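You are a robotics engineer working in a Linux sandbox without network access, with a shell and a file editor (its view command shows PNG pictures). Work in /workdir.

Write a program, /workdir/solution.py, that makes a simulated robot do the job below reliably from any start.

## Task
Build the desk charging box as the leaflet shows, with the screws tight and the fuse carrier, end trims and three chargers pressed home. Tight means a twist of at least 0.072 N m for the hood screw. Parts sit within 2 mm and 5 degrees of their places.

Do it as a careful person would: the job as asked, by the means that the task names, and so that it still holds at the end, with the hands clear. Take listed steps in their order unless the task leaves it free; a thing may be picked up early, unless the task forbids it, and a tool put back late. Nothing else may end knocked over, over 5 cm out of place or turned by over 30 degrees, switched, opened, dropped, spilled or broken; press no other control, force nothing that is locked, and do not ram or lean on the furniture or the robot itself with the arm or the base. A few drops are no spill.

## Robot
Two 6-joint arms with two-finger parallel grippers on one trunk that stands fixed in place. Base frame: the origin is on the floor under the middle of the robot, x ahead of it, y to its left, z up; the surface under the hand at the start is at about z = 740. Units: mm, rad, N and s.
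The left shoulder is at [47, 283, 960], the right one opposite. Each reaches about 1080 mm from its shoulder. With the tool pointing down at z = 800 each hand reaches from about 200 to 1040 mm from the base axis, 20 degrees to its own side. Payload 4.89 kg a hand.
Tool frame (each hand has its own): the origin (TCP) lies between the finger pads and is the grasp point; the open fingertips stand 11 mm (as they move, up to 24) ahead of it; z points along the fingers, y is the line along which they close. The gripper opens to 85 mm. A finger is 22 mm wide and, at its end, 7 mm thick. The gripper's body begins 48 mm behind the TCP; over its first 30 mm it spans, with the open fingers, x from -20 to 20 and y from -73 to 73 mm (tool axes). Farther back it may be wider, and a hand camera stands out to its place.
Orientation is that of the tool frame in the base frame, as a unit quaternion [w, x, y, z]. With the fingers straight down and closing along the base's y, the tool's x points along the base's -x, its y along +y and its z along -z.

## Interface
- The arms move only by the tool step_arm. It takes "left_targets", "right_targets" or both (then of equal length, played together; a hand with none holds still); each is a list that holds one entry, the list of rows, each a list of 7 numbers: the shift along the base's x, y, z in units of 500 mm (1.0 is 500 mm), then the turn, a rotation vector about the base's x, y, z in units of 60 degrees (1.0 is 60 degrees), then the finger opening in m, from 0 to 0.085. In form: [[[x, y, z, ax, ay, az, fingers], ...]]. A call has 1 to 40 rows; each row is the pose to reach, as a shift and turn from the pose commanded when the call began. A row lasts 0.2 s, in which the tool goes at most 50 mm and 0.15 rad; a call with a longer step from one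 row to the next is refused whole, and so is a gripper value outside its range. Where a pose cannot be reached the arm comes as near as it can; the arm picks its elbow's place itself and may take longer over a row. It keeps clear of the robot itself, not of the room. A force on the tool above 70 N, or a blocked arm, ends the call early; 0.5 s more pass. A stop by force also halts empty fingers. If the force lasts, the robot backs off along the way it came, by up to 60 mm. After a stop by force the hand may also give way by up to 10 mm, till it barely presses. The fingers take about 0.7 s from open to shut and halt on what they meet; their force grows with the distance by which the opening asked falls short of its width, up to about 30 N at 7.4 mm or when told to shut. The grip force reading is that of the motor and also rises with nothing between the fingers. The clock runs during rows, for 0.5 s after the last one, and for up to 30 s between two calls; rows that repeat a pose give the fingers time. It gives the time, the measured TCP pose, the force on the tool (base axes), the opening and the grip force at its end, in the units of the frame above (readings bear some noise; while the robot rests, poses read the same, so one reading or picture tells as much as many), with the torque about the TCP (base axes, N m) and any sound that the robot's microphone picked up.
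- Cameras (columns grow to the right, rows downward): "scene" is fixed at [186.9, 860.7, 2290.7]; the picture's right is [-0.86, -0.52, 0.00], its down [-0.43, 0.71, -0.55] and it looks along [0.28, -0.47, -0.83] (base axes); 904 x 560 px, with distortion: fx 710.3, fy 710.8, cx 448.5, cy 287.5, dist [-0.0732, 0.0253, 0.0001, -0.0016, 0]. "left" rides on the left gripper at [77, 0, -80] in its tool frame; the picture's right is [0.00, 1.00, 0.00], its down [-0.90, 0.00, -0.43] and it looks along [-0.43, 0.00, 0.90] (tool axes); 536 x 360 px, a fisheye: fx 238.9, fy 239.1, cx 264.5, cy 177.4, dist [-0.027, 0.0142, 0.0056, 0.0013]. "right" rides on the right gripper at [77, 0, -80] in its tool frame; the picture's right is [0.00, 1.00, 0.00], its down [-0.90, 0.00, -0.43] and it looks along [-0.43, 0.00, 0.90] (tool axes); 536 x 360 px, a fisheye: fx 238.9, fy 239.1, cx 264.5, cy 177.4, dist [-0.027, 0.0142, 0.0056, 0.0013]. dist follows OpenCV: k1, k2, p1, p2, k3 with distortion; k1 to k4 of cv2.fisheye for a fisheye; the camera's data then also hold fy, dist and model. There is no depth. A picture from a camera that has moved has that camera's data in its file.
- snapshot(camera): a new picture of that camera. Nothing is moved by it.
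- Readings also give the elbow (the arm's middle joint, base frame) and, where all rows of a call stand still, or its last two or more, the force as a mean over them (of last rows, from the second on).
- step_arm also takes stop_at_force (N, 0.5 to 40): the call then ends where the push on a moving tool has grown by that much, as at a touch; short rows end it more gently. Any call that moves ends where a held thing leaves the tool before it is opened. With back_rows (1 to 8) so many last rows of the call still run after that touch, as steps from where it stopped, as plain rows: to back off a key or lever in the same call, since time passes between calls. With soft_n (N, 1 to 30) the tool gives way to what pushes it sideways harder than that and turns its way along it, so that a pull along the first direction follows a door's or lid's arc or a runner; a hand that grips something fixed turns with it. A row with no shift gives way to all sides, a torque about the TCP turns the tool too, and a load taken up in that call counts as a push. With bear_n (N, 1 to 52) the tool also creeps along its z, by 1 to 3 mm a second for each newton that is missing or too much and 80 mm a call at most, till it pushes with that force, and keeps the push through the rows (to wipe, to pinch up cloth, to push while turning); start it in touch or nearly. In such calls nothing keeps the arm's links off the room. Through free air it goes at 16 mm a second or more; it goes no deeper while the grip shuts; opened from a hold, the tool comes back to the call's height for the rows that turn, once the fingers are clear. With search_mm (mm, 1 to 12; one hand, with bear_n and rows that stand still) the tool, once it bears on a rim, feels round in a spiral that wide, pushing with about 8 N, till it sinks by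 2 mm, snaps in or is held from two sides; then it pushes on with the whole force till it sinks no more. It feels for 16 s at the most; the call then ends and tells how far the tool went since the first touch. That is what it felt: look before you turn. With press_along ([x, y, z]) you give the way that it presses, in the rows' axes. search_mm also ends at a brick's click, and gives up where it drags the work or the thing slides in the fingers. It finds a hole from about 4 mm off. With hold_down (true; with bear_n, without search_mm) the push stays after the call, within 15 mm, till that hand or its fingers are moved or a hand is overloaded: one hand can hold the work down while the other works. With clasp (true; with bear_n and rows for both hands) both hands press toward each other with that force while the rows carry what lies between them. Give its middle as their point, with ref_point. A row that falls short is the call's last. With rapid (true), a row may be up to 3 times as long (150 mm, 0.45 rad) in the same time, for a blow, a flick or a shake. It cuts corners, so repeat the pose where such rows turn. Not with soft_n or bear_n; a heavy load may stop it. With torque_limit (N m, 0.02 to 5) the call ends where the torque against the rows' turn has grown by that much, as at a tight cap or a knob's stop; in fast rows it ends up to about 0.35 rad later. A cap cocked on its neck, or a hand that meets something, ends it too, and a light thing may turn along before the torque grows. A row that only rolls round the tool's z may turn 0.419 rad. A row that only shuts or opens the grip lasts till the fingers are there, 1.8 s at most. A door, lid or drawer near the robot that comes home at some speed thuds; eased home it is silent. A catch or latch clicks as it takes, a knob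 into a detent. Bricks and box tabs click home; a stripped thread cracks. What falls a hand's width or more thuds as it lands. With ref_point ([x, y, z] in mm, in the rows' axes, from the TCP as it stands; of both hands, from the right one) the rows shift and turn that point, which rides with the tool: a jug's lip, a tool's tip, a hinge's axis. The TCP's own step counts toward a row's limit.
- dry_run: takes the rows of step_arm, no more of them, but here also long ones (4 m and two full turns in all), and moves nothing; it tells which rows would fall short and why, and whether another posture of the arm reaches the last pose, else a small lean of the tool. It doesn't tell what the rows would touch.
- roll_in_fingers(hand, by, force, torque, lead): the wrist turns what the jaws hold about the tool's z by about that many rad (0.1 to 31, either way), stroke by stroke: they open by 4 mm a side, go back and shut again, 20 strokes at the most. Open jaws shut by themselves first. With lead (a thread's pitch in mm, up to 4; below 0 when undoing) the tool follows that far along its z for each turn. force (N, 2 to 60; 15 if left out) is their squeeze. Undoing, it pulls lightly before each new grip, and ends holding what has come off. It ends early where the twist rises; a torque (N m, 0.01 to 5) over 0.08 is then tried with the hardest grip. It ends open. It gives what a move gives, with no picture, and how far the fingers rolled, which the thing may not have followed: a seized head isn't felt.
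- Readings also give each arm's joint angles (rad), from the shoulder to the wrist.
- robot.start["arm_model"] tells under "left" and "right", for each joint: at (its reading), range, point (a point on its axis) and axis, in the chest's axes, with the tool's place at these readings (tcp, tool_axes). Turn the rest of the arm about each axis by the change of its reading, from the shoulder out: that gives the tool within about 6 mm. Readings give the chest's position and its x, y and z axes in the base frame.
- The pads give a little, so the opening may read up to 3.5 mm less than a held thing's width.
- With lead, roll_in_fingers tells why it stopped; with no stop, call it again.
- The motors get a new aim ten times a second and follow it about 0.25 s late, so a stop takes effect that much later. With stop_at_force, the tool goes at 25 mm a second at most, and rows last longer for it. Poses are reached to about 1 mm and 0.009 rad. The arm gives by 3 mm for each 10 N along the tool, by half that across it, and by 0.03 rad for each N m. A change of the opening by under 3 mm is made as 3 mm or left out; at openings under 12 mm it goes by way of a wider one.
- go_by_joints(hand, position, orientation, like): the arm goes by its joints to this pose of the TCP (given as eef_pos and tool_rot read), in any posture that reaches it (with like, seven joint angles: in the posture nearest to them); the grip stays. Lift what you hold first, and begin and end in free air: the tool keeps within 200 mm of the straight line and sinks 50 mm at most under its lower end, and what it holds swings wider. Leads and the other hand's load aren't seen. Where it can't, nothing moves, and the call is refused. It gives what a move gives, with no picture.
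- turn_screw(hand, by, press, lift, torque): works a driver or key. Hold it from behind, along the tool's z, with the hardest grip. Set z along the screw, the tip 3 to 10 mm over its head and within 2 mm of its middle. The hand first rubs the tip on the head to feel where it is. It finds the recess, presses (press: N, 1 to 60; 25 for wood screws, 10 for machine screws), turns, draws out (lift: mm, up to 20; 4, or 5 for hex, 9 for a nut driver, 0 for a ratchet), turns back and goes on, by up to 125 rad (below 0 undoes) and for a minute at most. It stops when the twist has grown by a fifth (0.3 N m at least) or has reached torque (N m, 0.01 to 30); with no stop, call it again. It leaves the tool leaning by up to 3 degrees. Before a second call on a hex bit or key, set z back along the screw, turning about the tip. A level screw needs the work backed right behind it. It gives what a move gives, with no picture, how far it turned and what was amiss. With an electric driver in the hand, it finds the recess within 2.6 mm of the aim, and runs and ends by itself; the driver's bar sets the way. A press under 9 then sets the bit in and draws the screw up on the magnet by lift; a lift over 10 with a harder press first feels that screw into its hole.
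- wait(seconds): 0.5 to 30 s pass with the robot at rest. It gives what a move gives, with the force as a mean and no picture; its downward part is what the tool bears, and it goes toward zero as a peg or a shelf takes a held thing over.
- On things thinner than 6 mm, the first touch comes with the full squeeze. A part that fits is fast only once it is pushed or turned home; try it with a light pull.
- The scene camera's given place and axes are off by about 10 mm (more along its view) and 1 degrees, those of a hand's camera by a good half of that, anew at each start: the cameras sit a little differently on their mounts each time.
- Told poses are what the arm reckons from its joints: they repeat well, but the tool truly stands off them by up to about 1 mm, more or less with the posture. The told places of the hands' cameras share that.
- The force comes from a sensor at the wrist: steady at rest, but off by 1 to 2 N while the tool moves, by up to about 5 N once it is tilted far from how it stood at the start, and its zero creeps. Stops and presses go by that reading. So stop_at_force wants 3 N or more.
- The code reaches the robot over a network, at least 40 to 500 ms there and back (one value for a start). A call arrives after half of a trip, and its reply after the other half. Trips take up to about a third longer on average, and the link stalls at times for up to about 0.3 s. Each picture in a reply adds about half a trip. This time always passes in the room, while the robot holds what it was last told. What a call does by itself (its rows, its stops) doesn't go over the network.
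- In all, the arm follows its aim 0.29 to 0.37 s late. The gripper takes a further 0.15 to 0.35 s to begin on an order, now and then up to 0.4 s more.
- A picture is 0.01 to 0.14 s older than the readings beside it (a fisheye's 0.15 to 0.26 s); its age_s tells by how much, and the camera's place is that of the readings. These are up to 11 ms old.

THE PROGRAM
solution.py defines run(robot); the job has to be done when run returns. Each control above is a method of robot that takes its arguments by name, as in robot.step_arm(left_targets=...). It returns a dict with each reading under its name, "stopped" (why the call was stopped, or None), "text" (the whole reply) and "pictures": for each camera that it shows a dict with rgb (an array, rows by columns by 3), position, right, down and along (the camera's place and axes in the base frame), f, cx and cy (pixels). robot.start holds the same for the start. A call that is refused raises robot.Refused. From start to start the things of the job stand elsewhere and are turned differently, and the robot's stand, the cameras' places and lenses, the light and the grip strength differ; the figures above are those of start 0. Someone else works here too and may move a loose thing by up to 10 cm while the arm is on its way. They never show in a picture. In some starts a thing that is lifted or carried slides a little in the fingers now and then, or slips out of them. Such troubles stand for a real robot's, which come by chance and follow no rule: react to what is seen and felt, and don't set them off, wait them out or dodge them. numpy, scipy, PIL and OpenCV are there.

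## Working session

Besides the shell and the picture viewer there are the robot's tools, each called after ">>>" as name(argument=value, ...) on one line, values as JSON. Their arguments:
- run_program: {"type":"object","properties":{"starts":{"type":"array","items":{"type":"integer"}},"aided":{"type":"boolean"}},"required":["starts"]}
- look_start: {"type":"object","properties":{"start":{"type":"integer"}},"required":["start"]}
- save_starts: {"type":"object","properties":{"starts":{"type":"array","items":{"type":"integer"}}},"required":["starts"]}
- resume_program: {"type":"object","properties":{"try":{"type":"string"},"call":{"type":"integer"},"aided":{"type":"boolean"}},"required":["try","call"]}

Start 0 reads:
time: 0.0
left_eef_pos: [610.2, 234.2, 1079.8]
left_tool_rot: [0.0, 0.0, 1.0, 0.0]
left_wrist_force: [0.0, 0.0, 0.0]
left_wrist_torque: [0.0, 0.0, 0.0]
left_gripper_width: 85.3
left_grasp_force: 0.0
left_joint angles: [0.093, 0.182, 0.0, 1.532, 1.714, 1.571, 0.093]
left_elbow: [136.0, 406.2, 1378.1]
right_eef_pos: [693.6, -280.0, 1029.5]
right_tool_rot: [0.0, 0.0, 1.0, 0.0]
right_wrist_force: [0.0, 0.0, 0.0]
right_wrist_torque: [0.0, 0.0, 0.0]
right_gripper_width: 85.3
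right_grasp_force: 0.1
right_joint angles: [0.009, 0.367, 0.0, 1.424, 1.789, 1.571, 0.009]
right_elbow: [212.0, -412.1, 1357.1]
chest position: [-0.1, -0.0, 960.1]
chest axes: [[1.0, 0.0, 0.0], [0.0, 1.0, 0.0], [0.0, 0.0, 1.0]]
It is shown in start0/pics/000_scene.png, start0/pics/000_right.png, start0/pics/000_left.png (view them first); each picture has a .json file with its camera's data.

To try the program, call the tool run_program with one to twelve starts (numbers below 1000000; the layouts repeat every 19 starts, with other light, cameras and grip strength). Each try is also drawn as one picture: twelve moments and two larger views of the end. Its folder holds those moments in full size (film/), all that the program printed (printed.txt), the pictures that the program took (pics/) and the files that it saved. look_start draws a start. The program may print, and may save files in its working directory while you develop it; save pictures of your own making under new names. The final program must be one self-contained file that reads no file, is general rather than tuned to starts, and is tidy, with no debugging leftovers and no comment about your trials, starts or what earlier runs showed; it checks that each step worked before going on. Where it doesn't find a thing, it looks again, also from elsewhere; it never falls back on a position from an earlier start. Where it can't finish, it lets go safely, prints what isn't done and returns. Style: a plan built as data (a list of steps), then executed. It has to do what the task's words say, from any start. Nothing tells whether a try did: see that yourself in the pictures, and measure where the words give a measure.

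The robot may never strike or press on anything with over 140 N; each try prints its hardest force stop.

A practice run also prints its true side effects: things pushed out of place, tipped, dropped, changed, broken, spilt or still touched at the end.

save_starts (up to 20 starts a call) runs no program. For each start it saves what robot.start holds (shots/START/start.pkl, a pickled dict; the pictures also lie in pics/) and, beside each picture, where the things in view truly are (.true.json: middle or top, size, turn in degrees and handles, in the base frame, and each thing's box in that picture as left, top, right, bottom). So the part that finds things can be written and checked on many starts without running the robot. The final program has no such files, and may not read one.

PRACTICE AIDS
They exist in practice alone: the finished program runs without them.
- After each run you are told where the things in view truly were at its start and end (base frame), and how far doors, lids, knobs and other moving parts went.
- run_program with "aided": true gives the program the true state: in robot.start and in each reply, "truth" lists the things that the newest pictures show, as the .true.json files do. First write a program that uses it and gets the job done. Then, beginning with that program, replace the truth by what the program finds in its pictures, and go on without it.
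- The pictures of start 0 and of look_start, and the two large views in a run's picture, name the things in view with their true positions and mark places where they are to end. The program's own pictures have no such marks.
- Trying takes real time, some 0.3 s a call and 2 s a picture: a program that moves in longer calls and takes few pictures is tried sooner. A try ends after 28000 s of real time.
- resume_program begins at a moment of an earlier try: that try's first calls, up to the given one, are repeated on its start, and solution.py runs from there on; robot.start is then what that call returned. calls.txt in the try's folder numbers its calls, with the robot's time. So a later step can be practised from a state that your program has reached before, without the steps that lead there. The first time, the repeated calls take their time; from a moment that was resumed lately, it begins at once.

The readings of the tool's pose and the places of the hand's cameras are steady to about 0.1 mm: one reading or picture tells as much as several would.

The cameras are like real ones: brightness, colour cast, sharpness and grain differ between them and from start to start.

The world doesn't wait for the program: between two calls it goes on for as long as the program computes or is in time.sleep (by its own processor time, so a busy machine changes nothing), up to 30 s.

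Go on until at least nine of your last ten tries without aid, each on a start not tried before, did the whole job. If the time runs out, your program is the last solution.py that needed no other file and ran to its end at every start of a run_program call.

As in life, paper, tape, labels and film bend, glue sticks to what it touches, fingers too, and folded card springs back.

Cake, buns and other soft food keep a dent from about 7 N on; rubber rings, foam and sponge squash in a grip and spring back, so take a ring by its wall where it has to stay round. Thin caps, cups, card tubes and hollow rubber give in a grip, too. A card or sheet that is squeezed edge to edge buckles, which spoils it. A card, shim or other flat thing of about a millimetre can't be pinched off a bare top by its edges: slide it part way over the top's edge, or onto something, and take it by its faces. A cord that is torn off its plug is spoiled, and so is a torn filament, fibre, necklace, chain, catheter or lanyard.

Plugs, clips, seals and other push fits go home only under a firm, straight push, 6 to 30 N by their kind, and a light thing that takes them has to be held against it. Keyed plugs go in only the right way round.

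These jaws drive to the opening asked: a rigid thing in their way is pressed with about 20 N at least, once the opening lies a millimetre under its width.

```bash
cd /workdir; ls -laR . | head -50; nproc; free -g; python3 -c "import cv2, scipy, numpy; print(cv2.__version__, scipy.__version__, numpy.__version__)"; python3 --version
```

```text
.:
total 16
drwxr-xr-x  4 agent agent 4096 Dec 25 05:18 .
drwxr-xr-x 22 root  root  4096 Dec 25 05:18 ..
drwxr-xr-x  2 agent agent 4096 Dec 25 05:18 pics
drwxr-xr-x  3 agent agent 4096 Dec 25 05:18 start0

./pics:
total 8
drwxr-xr-x 2 agent agent 4096 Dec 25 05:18 .
drwxr-xr-x 4 agent agent 4096 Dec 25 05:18 ..

./start0:
total 12
drwxr-xr-x 3 agent agent 4096 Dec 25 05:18 .
drwxr-xr-x 4 agent agent 4096 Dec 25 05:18 ..
drwxr-xr-x 2 agent agent 4096 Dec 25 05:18 pics

./start0/pics:
total 1292
drwxr-xr-x 2 agent agent   4096 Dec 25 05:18 .
drwxr-xr-x 3 agent agent   4096 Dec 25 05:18 ..
-rw-r--r-- 1 agent agent    269 Jan  1  1970 000_left.json
-rw-r--r-- 1 agent agent 286471 Jan  1  1970 000_left.png
-rw-r--r-- 1 agent agent    267 Jan  1  1970 000_right.json
-rw-r--r-- 1 agent agent 290864 Jan  1  1970 000_right.png
-rw-r--r-- 1 agent agent    273 Jan  1  1970 000_scene.json
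-rw-r--r-- 1 agent agent 718335 Jan  1  1970 000_scene.png
2
               total        used        free      shared  buff/cache   available
Mem:               3           0           3           0           0           3
Swap:              0           0           0
4.12.0 1.16.1 2.3.5
Python 3.13.15
```

View /workdir/start0/pics/000_scene.png

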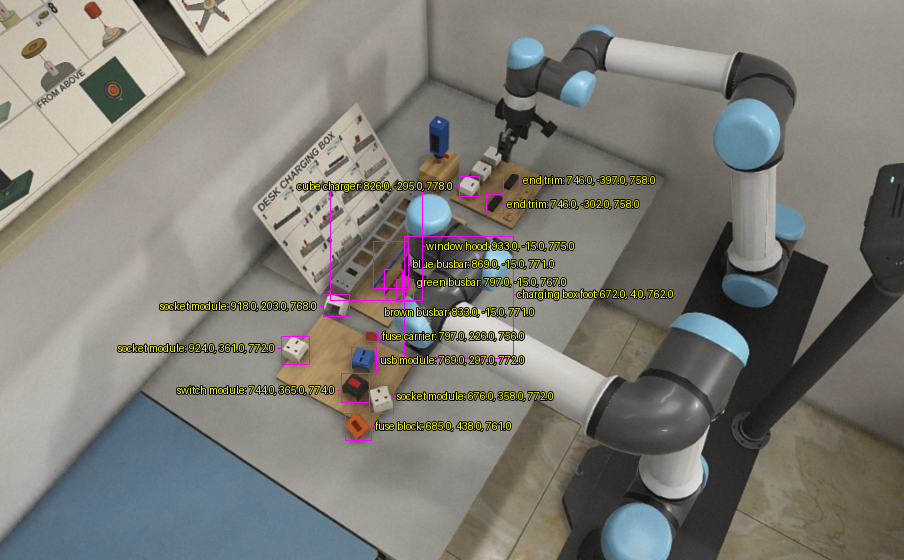

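View /workdir/start0/pics/000_right.png

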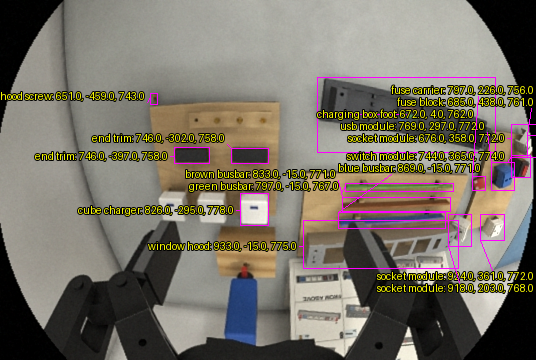

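View /workdir/start0/pics/000_left.png

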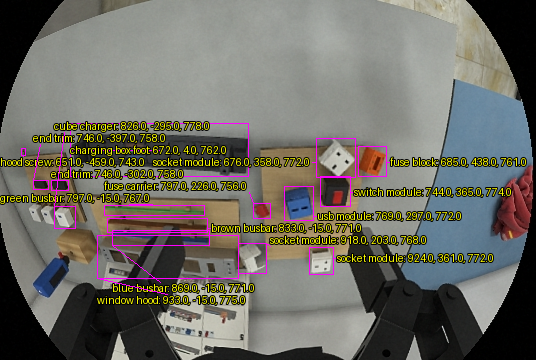

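>>> save_starts(starts=[0,1,2,3,4,5,6,7,8,9,10,11,12,13,14,15,16,17,18])

```text
shots/0: start.pkl, pics/000_scene.true.json, pics/000_right.true.json, pics/000_left.true.json
shots/1: start.pkl, pics/000_scene.true.json, pics/000_right.true.json, pics/000_left.true.json
shots/2: start.pkl, pics/000_scene.true.json, pics/000_right.true.json, pics/000_left.true.json
shots/3: start.pkl, pics/000_scene.true.json, pics/000_right.true.json, pics/000_left.true.json
shots/4: start.pkl, pics/000_scene.true.json, pics/000_right.true.json, pics/000_left.true.json
shots/5: start.pkl, pics/000_scene.true.json, pics/000_right.true.json, pics/000_left.true.json
shots/6: start.pkl, pics/000_scene.true.json, pics/000_right.true.json, pics/000_left.true.json
shots/7: start.pkl, pics/000_scene.true.json, pics/000_right.true.json, pics/000_left.true.json
shots/8: start.pkl, pics/000_scene.true.json, pics/000_right.true.json, pics/000_left.true.json
shots/9: start.pkl, pics/000_scene.true.json, pics/000_right.true.json, pics/000_left.true.json
shots/10: start.pkl, pics/000_scene.true.json, pics/000_right.true.json, pics/000_left.true.json
shots/11: start.pkl, pics/000_scene.true.json, pics/000_right.true.json, pics/000_left.true.json
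shots/12: start.pkl, pics/000_scene.true.json, pics/000_right.true.json, pics/000_left.true.json
shots/13: start.pkl, pics/000_scene.true.json, pics/000_right.true.json, pics/000_left.true.json
shots/14: start.pkl, pics/000_scene.true.json, pics/000_right.true.json, pics/000_left.true.json
shots/15: start.pkl, pics/000_scene.true.json, pics/000_right.true.json, pics/000_left.true.json
shots/16: start.pkl, pics/000_scene.true.json, pics/000_right.true.json, pics/000_left.true.json
shots/17: start.pkl, pics/000_scene.true.json, pics/000_right.true.json, pics/000_left.true.json
shots/18: start.pkl, pics/000_scene.true.json, pics/000_right.true.json, pics/000_left.true.json
```

```bash
cd /workdir; cat start0/pics/*.json; echo; ls -R . | head -60; pip list 2>/dev/null
```

```text
{"position": [533.2, 234.2, 1159.5], "right": [-0.0009, 1.0, -0.0001], "down": [0.9028, 0.0008, 0.4302], "along": [0.4302, 0.0002, -0.9028], "f": 238.9, "cx": 264.5, "cy": 177.4, "fy": 239.1, "dist": [-0.027, 0.0142, 0.0056, 0.0013], "model": "fisheye", "age_s": 0.197}{"position": [616.1, -280.9, 1110.4], "right": [-0.0013, 1.0, 0.0005], "down": [0.9031, 0.001, 0.4294], "along": [0.4294, 0.001, -0.9031], "f": 238.9, "cx": 264.5, "cy": 177.4, "fy": 239.1, "dist": [-0.027, 0.0142, 0.0056, 0.0013], "model": "fisheye", "age_s": 0.208}{"position": [186.9, 860.7, 2290.7], "right": [-0.8554, -0.518, 0.0], "down": [-0.4326, 0.7143, -0.5502], "along": [0.285, -0.4706, -0.835], "f": 710.3, "cx": 448.5, "cy": 287.5, "fy": 710.8, "dist": [-0.0732, 0.0253, 0.0001, -0.0016, 0], "model": "radial", "age_s": 0.074}
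.:
pics
shots
start0

./pics:

./shots:
0
1
10
11
12
13
14
15
16
17
18
2
3
4
5
6
7
8
9

./shots/0:
pics
start.pkl

./shots/0/pics:
000_left.json
000_left.png
000_left.true.json
000_right.json
000_right.png
000_right.true.json
000_scene.json
000_scene.png
000_scene.true.json

./shots/1:
pics
start.pkl

./shots/1/pics:
000_left.json
000_left.png
000_left.true.json
000_right.json
000_right.png
000_right.true.json
000_scene.json
000_scene.png
000_scene.true.json

./shots/10:
pics
```

```bash
cd /workdir; for f in shots/0/pics/*.true.json; do echo $f; python3 -c "
import json,sys
d=json.load(open('$f'))
for t in (d if isinstance(d,list) else d.items()): print(t)
"; done; python3 -c "
import pickle
d=pickle.load(open('shots/0/start.pkl','rb'))
for k,v in d.items():
    if k=='pictures': print({c:{kk:(vv if kk!='rgb' else vv.shape) for kk,vv in p.items()} for c,p in v.items()})
    else: print(k,':',v)
"
```

```text
shots/0/pics/000_left.true.json
('time_s', 0.0)
('things', [{'name': 'charging box foot', 'centre': [672.0, 4.0, 762.0], 'size': [392.0, 68.0, 44.0], 'yaw': -94.0, 'tilt': 0, 'foot_top_z': [740.0, 784.0], 'box': [70, 123, 248, 176]}, {'name': 'green busbar', 'centre': [797.0, -15.0, 767.0], 'size': [253.0, 5.0, 10.0], 'yaw': -90.0, 'tilt': 0, 'foot_top_z': [762.0, 772.0], 'box': [104, 205, 204, 215]}, {'name': 'brown busbar', 'centre': [833.0, -15.0, 771.0], 'size': [253.0, 5.0, 18.0], 'yaw': -90.0, 'tilt': 0, 'foot_top_z': [762.0, 780.0], 'box': [107, 218, 207, 232]}, {'name': 'blue busbar', 'centre': [869.0, -15.0, 771.0], 'size': [253.0, 5.0, 18.0], 'yaw': -90.0, 'tilt': 0, 'foot_top_z': [762.0, 780.0], 'box': [112, 230, 209, 245]}, {'name': 'fuse block', 'centre': [685.0, 438.0, 761.0], 'size': [38.0, 45.0, 26.0], 'yaw': -110.0, 'tilt': 22, 'foot_top_z': [739.0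, 783.0], 'box': [358, 146, 386, 176]}, {'name': 'switch module', 'centre': [744.0, 365.0, 774.0], 'size': [45.0, 45.0, 45.0], 'yaw': -91.0, 'tilt': 0, 'foot_top_z': [752.0, 797.0], 'box': [320, 176, 350, 206]}, {'name': 'socket module', 'centre': [676.0, 358.0, 772.0], 'size': [45.0, 45.0, 41.0], 'yaw': -128.0, 'tilt': 0, 'foot_top_z': [752.0, 793.0], 'box': [316, 138, 355, 177]}, {'name': 'socket module', 'centre': [924.0, 361.0, 772.0], 'size': [45.0, 45.0, 41.0], 'yaw': -175.0, 'tilt': 0, 'foot_top_z': [752.0, 793.0], 'box': [309, 247, 333, 274]}, {'name': 'socket module', 'centre': [918.0, 203.0, 768.0], 'size': [45.0, 45.0, 41.0], 'yaw': -79.0, 'tilt': 63, 'foot_top_z': [738.0, 797.0], 'box': [238, 243, 266, 273]}, {'name': 'usb module', 'centre': [769.0, 297.0, 772.0], 'size': [45.0, 45.0, 41.0], 'yaw': 105.0, 'tilt': 0, 'foot_top_z': [752.0, 793.0], 'box': [284, 186, 313, 220]}, {'name': 'window hood', 'centre': [933.0, -15.0, 775.0], 'size': [364.0, 58.0, 46.0], 'yaw': -90.0, 'tilt': 0, 'foot_top_z': [752.0, 798.0], 'box': [97, 235, 238, 278]}, {'name': 'fuse carrier', 'centre': [797.0, 226.0, 756.0], 'size': [12.0, 26.0, 29.0], 'yaw': -87.0, 'tilt': 56, 'foot_top_z': [739.0, 773.0], 'box': [253, 203, 270, 218]}, {'name': 'hood screw', 'centre': [651.0, -459.0, 743.0], 'size': [9.0, 9.0, 16.0], 'yaw': 125.0, 'tilt': 78, 'foot_top_z': [736.0, 751.0], 'box': [21, 148, 25, 155]}, {'name': 'end trim', 'centre': [746.0, -302.0, 758.0], 'size': [22.0, 56.0, 12.0], 'yaw': 0.0, 'tilt': 0, 'foot_top_z': [752.0, 764.0], 'box': [51, 180, 68, 190]}, {'name': 'end trim', 'centre': [746.0, -397.0, 758.0], 'size': [22.0, 56.0, 12.0], 'yaw': 0.0, 'tilt': 0, 'foot_top_z': [752.0, 764.0], 'box': [33, 180, 48, 189]}, {'name': 'cube charger', 'centre': [826.0, -295.0, 778.0], 'size':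 [43.0, 44.0, 48.0], 'yaw': -90.0, 'tilt': 0, 'foot_top_z': [754.0, 802.0], 'box': [54, 206, 75, 228]}])
shots/0/pics/000_right.true.json
('time_s', 0.0)
('things', [{'name': 'charging box foot', 'centre': [672.0, 4.0, 762.0], 'size': [392.0, 68.0, 44.0], 'yaw': -94.0, 'tilt': 0, 'foot_top_z': [740.0, 784.0], 'box': [317, 77, 495, 152]}, {'name': 'green busbar', 'centre': [797.0, -15.0, 767.0], 'size': [253.0, 5.0, 10.0], 'yaw': -90.0, 'tilt': 0, 'foot_top_z': [762.0, 772.0], 'box': [345, 183, 453, 191]}, {'name': 'brown busbar', 'centre': [833.0, -15.0, 771.0], 'size': [253.0, 5.0, 18.0], 'yaw': -90.0, 'tilt': 0, 'foot_top_z': [762.0, 780.0], 'box': [342, 197, 450, 211]}, {'name': 'blue busbar', 'centre': [869.0, -15.0, 771.0], 'size': [253.0, 5.0, 18.0], 'yaw': -90.0, 'tilt': 0, 'foot_top_z': [762.0, 780.0], 'box': [338, 212, 445, 228]}, {'name': 'fuse block', 'centre': [685.0, 438.0, 761.0], 'size': [38.0, 45.0, 26.0], 'yaw': -110.0, 'tilt': 22, 'foot_top_z': [739.0, 783.0], 'box': [527, 135, 536, 157]}, {'name': 'switch module', 'centre': [744.0, 365.0, 774.0], 'size': [45.0, 45.0, 45.0], 'yaw': -91.0, 'tilt': 0, 'foot_top_z': [752.0, 797.0], 'box': [511, 155, 530, 177]}, {'name': 'socket module', 'centre': [676.0, 358.0, 772.0], 'size': [45.0, 45.0, 41.0], 'yaw': -128.0, 'tilt': 0, 'foot_top_z': [752.0, 793.0], 'box': [511, 124, 536, 157]}, {'name': 'socket module', 'centre': [924.0, 361.0, 772.0], 'size': [45.0, 45.0, 41.0], 'yaw': -175.0, 'tilt': 0, 'foot_top_z': [752.0, 793.0], 'box': [480, 214, 504, 240]}, {'name': 'socket module', 'centre': [918.0, 203.0, 768.0], 'size': [45.0, 45.0, 41.0], 'yaw': -79.0, 'tilt': 63, 'foot_top_z': [738.0, 797.0], 'box': [448, 214, 471, 246]}, {'name': 'usb module', 'centre': [769.0, 297.0, 772.0], 'size': [45.0, 45.0, 41.0], 'yaw':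 105.0, 'tilt': 0, 'foot_top_z': [752.0, 793.0], 'box': [491, 162, 514, 190]}, {'name': 'window hood', 'centre': [933.0, -15.0, 775.0], 'size': [364.0, 58.0, 46.0], 'yaw': -90.0, 'tilt': 0, 'foot_top_z': [752.0, 798.0], 'box': [303, 220, 458, 268]}, {'name': 'fuse carrier', 'centre': [797.0, 226.0, 756.0], 'size': [12.0, 26.0, 29.0], 'yaw': -87.0, 'tilt': 56, 'foot_top_z': [739.0, 773.0], 'box': [472, 176, 485, 190]}, {'name': 'hood screw', 'centre': [651.0, -459.0, 743.0], 'size': [9.0, 9.0, 16.0], 'yaw': 125.0, 'tilt': 78, 'foot_top_z': [736.0, 751.0], 'box': [150, 93, 157, 104]}, {'name': 'end trim', 'centre': [746.0, -302.0, 758.0], 'size': [22.0, 56.0, 12.0], 'yaw': 0.0, 'tilt': 0, 'foot_top_z': [752.0, 764.0], 'box': [231, 148, 268, 163]}, {'name': 'end trim', 'centre': [746.0, -397.0, 758.0], 'size': [22.0, 56.0, 12.0], 'yaw': 0.0, 'tilt': 0, 'foot_top_z': [752.0, 764.0], 'box': [174, 147, 209, 163]}, {'name': 'cube charger', 'centre': [826.0, -295.0, 778.0], 'size': [43.0, 44.0, 48.0], 'yaw': -90.0, 'tilt': 0, 'foot_top_z': [754.0, 802.0], 'box': [240, 193, 268, 225]}])
shots/0/pics/000_scene.true.json
('time_s', 0.0)
('things', [{'name': 'charging box foot', 'centre': [672.0, 4.0, 762.0], 'size': [392.0, 68.0, 44.0], 'yaw': -94.0, 'tilt': 0, 'foot_top_z': [740.0, 784.0], 'box': [404, 236, 513, 358]}, {'name': 'green busbar', 'centre': [797.0, -15.0, 767.0], 'size': [253.0, 5.0, 10.0], 'yaw': -90.0, 'tilt': 0, 'foot_top_z': [762.0, 772.0], 'box': [396, 279, 413, 301]}, {'name': 'brown busbar', 'centre': [833.0, -15.0, 771.0], 'size': [253.0, 5.0, 18.0], 'yaw': -90.0, 'tilt': 0, 'foot_top_z': [762.0, 780.0], 'box': [384, 269, 402, 295]}, {'name': 'blue busbar', 'centre': [869.0, -15.0, 771.0], 'size': [253.0, 5.0, 18.0], 'yaw': -90.0, 'tilt': 0, 'foot_top_z': [762.0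, 780.0], 'box': [373, 241, 408, 288]}, {'name': 'fuse block', 'centre': [685.0, 438.0, 761.0], 'size': [38.0, 45.0, 26.0], 'yaw': -110.0, 'tilt': 22, 'foot_top_z': [739.0, 783.0], 'box': [345, 413, 371, 440]}, {'name': 'switch module', 'centre': [744.0, 365.0, 774.0], 'size': [45.0, 45.0, 45.0], 'yaw': -91.0, 'tilt': 0, 'foot_top_z': [752.0, 797.0], 'box': [341, 373, 369, 402]}, {'name': 'socket module', 'centre': [676.0, 358.0, 772.0], 'size': [45.0, 45.0, 41.0], 'yaw': -128.0, 'tilt': 0, 'foot_top_z': [752.0, 793.0], 'box': [369, 385, 393, 413]}, {'name': 'socket module', 'centre': [924.0, 361.0, 772.0], 'size': [45.0, 45.0, 41.0], 'yaw': -175.0, 'tilt': 0, 'foot_top_z': [752.0, 793.0], 'box': [281, 336, 309, 364]}, {'name': 'socket module', 'centre': [918.0, 203.0, 768.0], 'size': [45.0, 45.0, 41.0], 'yaw': -79.0, 'tilt': 63, 'foot_top_z': [738.0, 797.0], 'box': [323, 294, 349, 316]}, {'name': 'usb module', 'centre': [769.0, 297.0, 772.0], 'size': [45.0, 45.0, 41.0], 'yaw': 105.0, 'tilt': 0, 'foot_top_z': [752.0, 793.0], 'box': [351, 347, 376, 373]}, {'name': 'window hood', 'centre': [933.0, -15.0, 775.0], 'size': [364.0, 58.0, 46.0], 'yaw': -90.0, 'tilt': 0, 'foot_top_z': [752.0, 798.0], 'box': [330, 189, 422, 300]}, {'name': 'fuse carrier', 'centre': [797.0, 226.0, 756.0], 'size': [12.0, 26.0, 29.0], 'yaw': -87.0, 'tilt': 56, 'foot_top_z': [739.0, 773.0], 'box': [365, 331, 378, 341]}, {'name': 'hood screw', 'centre': [651.0, -459.0, 743.0], 'size': [9.0, 9.0, 16.0], 'yaw': 125.0, 'tilt': 78, 'foot_top_z': [736.0, 751.0]}, {'name': 'end trim', 'centre': [746.0, -302.0, 758.0], 'size': [22.0, 56.0, 12.0], 'yaw': 0.0, 'tilt': 0, 'foot_top_z': [752.0, 764.0], 'box': [486, 194, 503, 213]}, {'name': 'end trim', 'centre': [746.0, -397.0, 758.0], 'size': [22.0, 56.0, 12.0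], 'yaw': 0.0, 'tilt': 0, 'foot_top_z': [752.0, 764.0], 'box': [503, 173, 519, 191]}, {'name': 'cube charger', 'centre': [826.0, -295.0, 778.0], 'size': [43.0, 44.0, 48.0], 'yaw': -90.0, 'tilt': 0, 'foot_top_z': [754.0, 802.0], 'box': [459, 176, 479, 196]}])
stopped : None
text : time: 0.0
left_eef_pos: [610.2, 234.2, 1079.8]
left_tool_rot: [0.0, 0.0, 1.0, 0.0]
left_wrist_force: [0.0, 0.0, 0.0]
left_wrist_torque: [0.0, 0.0, 0.0]
left_gripper_width: 85.3
left_grasp_force: 0.0
left_joint angles: [0.093, 0.182, 0.0, 1.532, 1.714, 1.571, 0.093]
left_elbow: [136.0, 406.2, 1378.1]
right_eef_pos: [693.6, -280.0, 1029.5]
right_tool_rot: [0.0, 0.0, 1.0, 0.0]
right_wrist_force: [0.0, 0.0, 0.0]
right_wrist_torque: [0.0, 0.0, 0.0]
right_gripper_width: 85.3
right_grasp_force: 0.1
right_joint angles: [0.009, 0.367, 0.0, 1.424, 1.789, 1.571, 0.009]
right_elbow: [212.0, -412.1, 1357.1]
chest position: [-0.1, -0.0, 960.1]
chest axes: [[1.0, 0.0, 0.0], [0.0, 1.0, 0.0], [0.0, 0.0, 1.0]]
time : 0.0
left_eef_pos : [610.2, 234.2, 1079.8]
left_tool_rot : [0.0, 0.0, 1.0, 0.0]
left_wrist_force : [0.0, 0.0, 0.0]
left_wrist_torque : [0.0, 0.0, 0.0]
left_gripper_width : 85.3
left_grasp_force : 0.0
left_joint angles : [0.093, 0.182, 0.0, 1.532, 1.714, 1.571, 0.093]
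left_elbow : [136.0, 406.2, 1378.1]
right_eef_pos : [693.6, -280.0, 1029.5]
right_tool_rot : [0.0, 0.0, 1.0, 0.0]
right_wrist_force : [0.0, 0.0, 0.0]
right_wrist_torque : [0.0, 0.0, 0.0]
right_gripper_width : 85.3
right_grasp_force : 0.1
right_joint angles : [0.009, 0.367, 0.0, 1.424, 1.789, 1.571, 0.009]
right_elbow : [212.0, -412.1, 1357.1]
chest position : [-0.1, -0.0, 960.1]
chest axes : [[1.0, 0.0, 0.0], [0.0, 1.0, 0.0], [0.0, 0.0, 1.0]]
{'scene': {'position': array([ 186.9,  860.7, 2290.7]), 'right': array([-0.8554, -0.518 ,  0.    ]), 'down': array([-0.4326,  0.7143, -0.5502]), 'along': array([ 0.285 , -0.4706, -0.835 ]), 'f': 710.3, 'cx': 448.5, 'cy': 287.5, 'fy': 710.8, 'dist': array([-0.0732,  0.0253,  0.0001, -0.0016,  0.    ]), 'model': 'radial', 'age_s': 0.074, 'rgb': (560, 904, 3)}, 'right': {'position': array([ 616.1, -280.9, 1110.4]), 'right': array([-1.3e-03,  1.0e+00,  5.0e-04]), 'down': array([0.9031, 0.001 , 0.4294]), 'along': array([ 0.4294,  0.001 , -0.9031]), 'f': 238.9, 'cx': 264.5, 'cy': 177.4, 'fy': 239.1, 'dist': array([-0.027 ,  0.0142,  0.0056,  0.0013]), 'model': 'fisheye', 'age_s': 0.208, 'rgb': (360, 536, 3)}, 'left': {'position': array([ 533.2,  234.2, 1159.5]), 'right': array([-9.e-04,  1.e+00, -1.e-04]), 'down': array([9.028e-01, 8.000e-04, 4.302e-01]), 'along': array([ 4.302e-01,  2.000e-04, -9.028e-01]), 'f': 238.9, 'cx': 264.5, 'cy': 177.4, 'fy': 239.1, 'dist': array([-0.027 ,  0.0142,  0.0056,  0.0013]), 'model': 'fisheye', 'age_s': 0.197, 'rgb': (360, 536, 3)}}
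arm_model : {'left': {'at': [0.09268, 0.18239, 0.0, 1.5317, 1.71461, 1.57027, 0.09233], 'range': [[-2.96706, 2.96706], [-1.65806, 1.95477], [0.0, 0.0], [0.03491, 2.86234], [-1.15192, 4.76475], [-2.96706, 2.96706], [-3.05433, 3.05433]], 'point': [[60.0, 420.0, 0.0], [47.2, 282.6, 0.0], [47.2, 282.6, 0.0], [136.1, 405.9, 418.0], [522.4, 370.0, 362.0], [510.7, 243.5, 362.0], [610.3, 234.2, 262.0]], 'axis': [[0.0, 0.0, -1.0], [0.0926, 0.9957, 0.0], [0.0, 0.0, 0.0], [0.0926, 0.9957, 0.0], [-0.0926, -0.9957, 0.0], [0.9957, -0.0926, 0.0006], [-0.0005, 0.0005, 1.0]], 'slides': [False, False, False, False, False, False, False], 'tcp': [610.3, 234.1, 120.0], 'tool_axes': [[-1.0, 0.0003, -0.0005], [0.0003, 1.0, -0.0005], [0.0005, -0.0005, -1.0]]}, 'right': {'at': [0.00942, 0.36634, 0.0, 1.42349, 1.78966, 1.57097, 0.00908], 'range': [[-2.96706, 2.96706], [-1.65806, 1.95477], [0.0, 0.0], [0.03491, 2.86234], [-1.15192, 4.76475], [-2.96706, 2.96706], [-3.05433, 3.05433]], 'point': [[60.0, -420.0, 0.0], [58.7, -282.0, 0.0], [58.7, -282.0, 0.0], [212.1, -411.6, 396.8], [594.8, -407.9, 311.6], [593.5, -280.9, 311.6], [693.5, -280.0, 211.6]], 'axis': [[0.0, 0.0, 1.0], [-0.0095, 1.0, 0.0], [0.0, 0.0, 0.0], [-0.0095, 1.0, 0.0], [0.0095, -1.0, 0.0], [-1.0, -0.0095, 0.0001], [-0.0001, -0.0002, -1.0]], 'slides': [False, False, False, False, False, False, False], 'tcp': [693.5, -280.0, 69.6], 'tool_axes': [[-1.0, -0.0005, 0.0001], [-0.0005, 1.0, -0.0002], [-0.0001, -0.0002, -1.0]]}}
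```

```bash
cd /workdir; python3 -c "
from PIL import Image
im=Image.open('shots/0/pics/000_scene.png'); print(im.size)
im.crop((230,80,560,460)).resize((1320,1520),Image.LANCZOS).save('pics/a.png')
"
```

```text
(904, 560)
```

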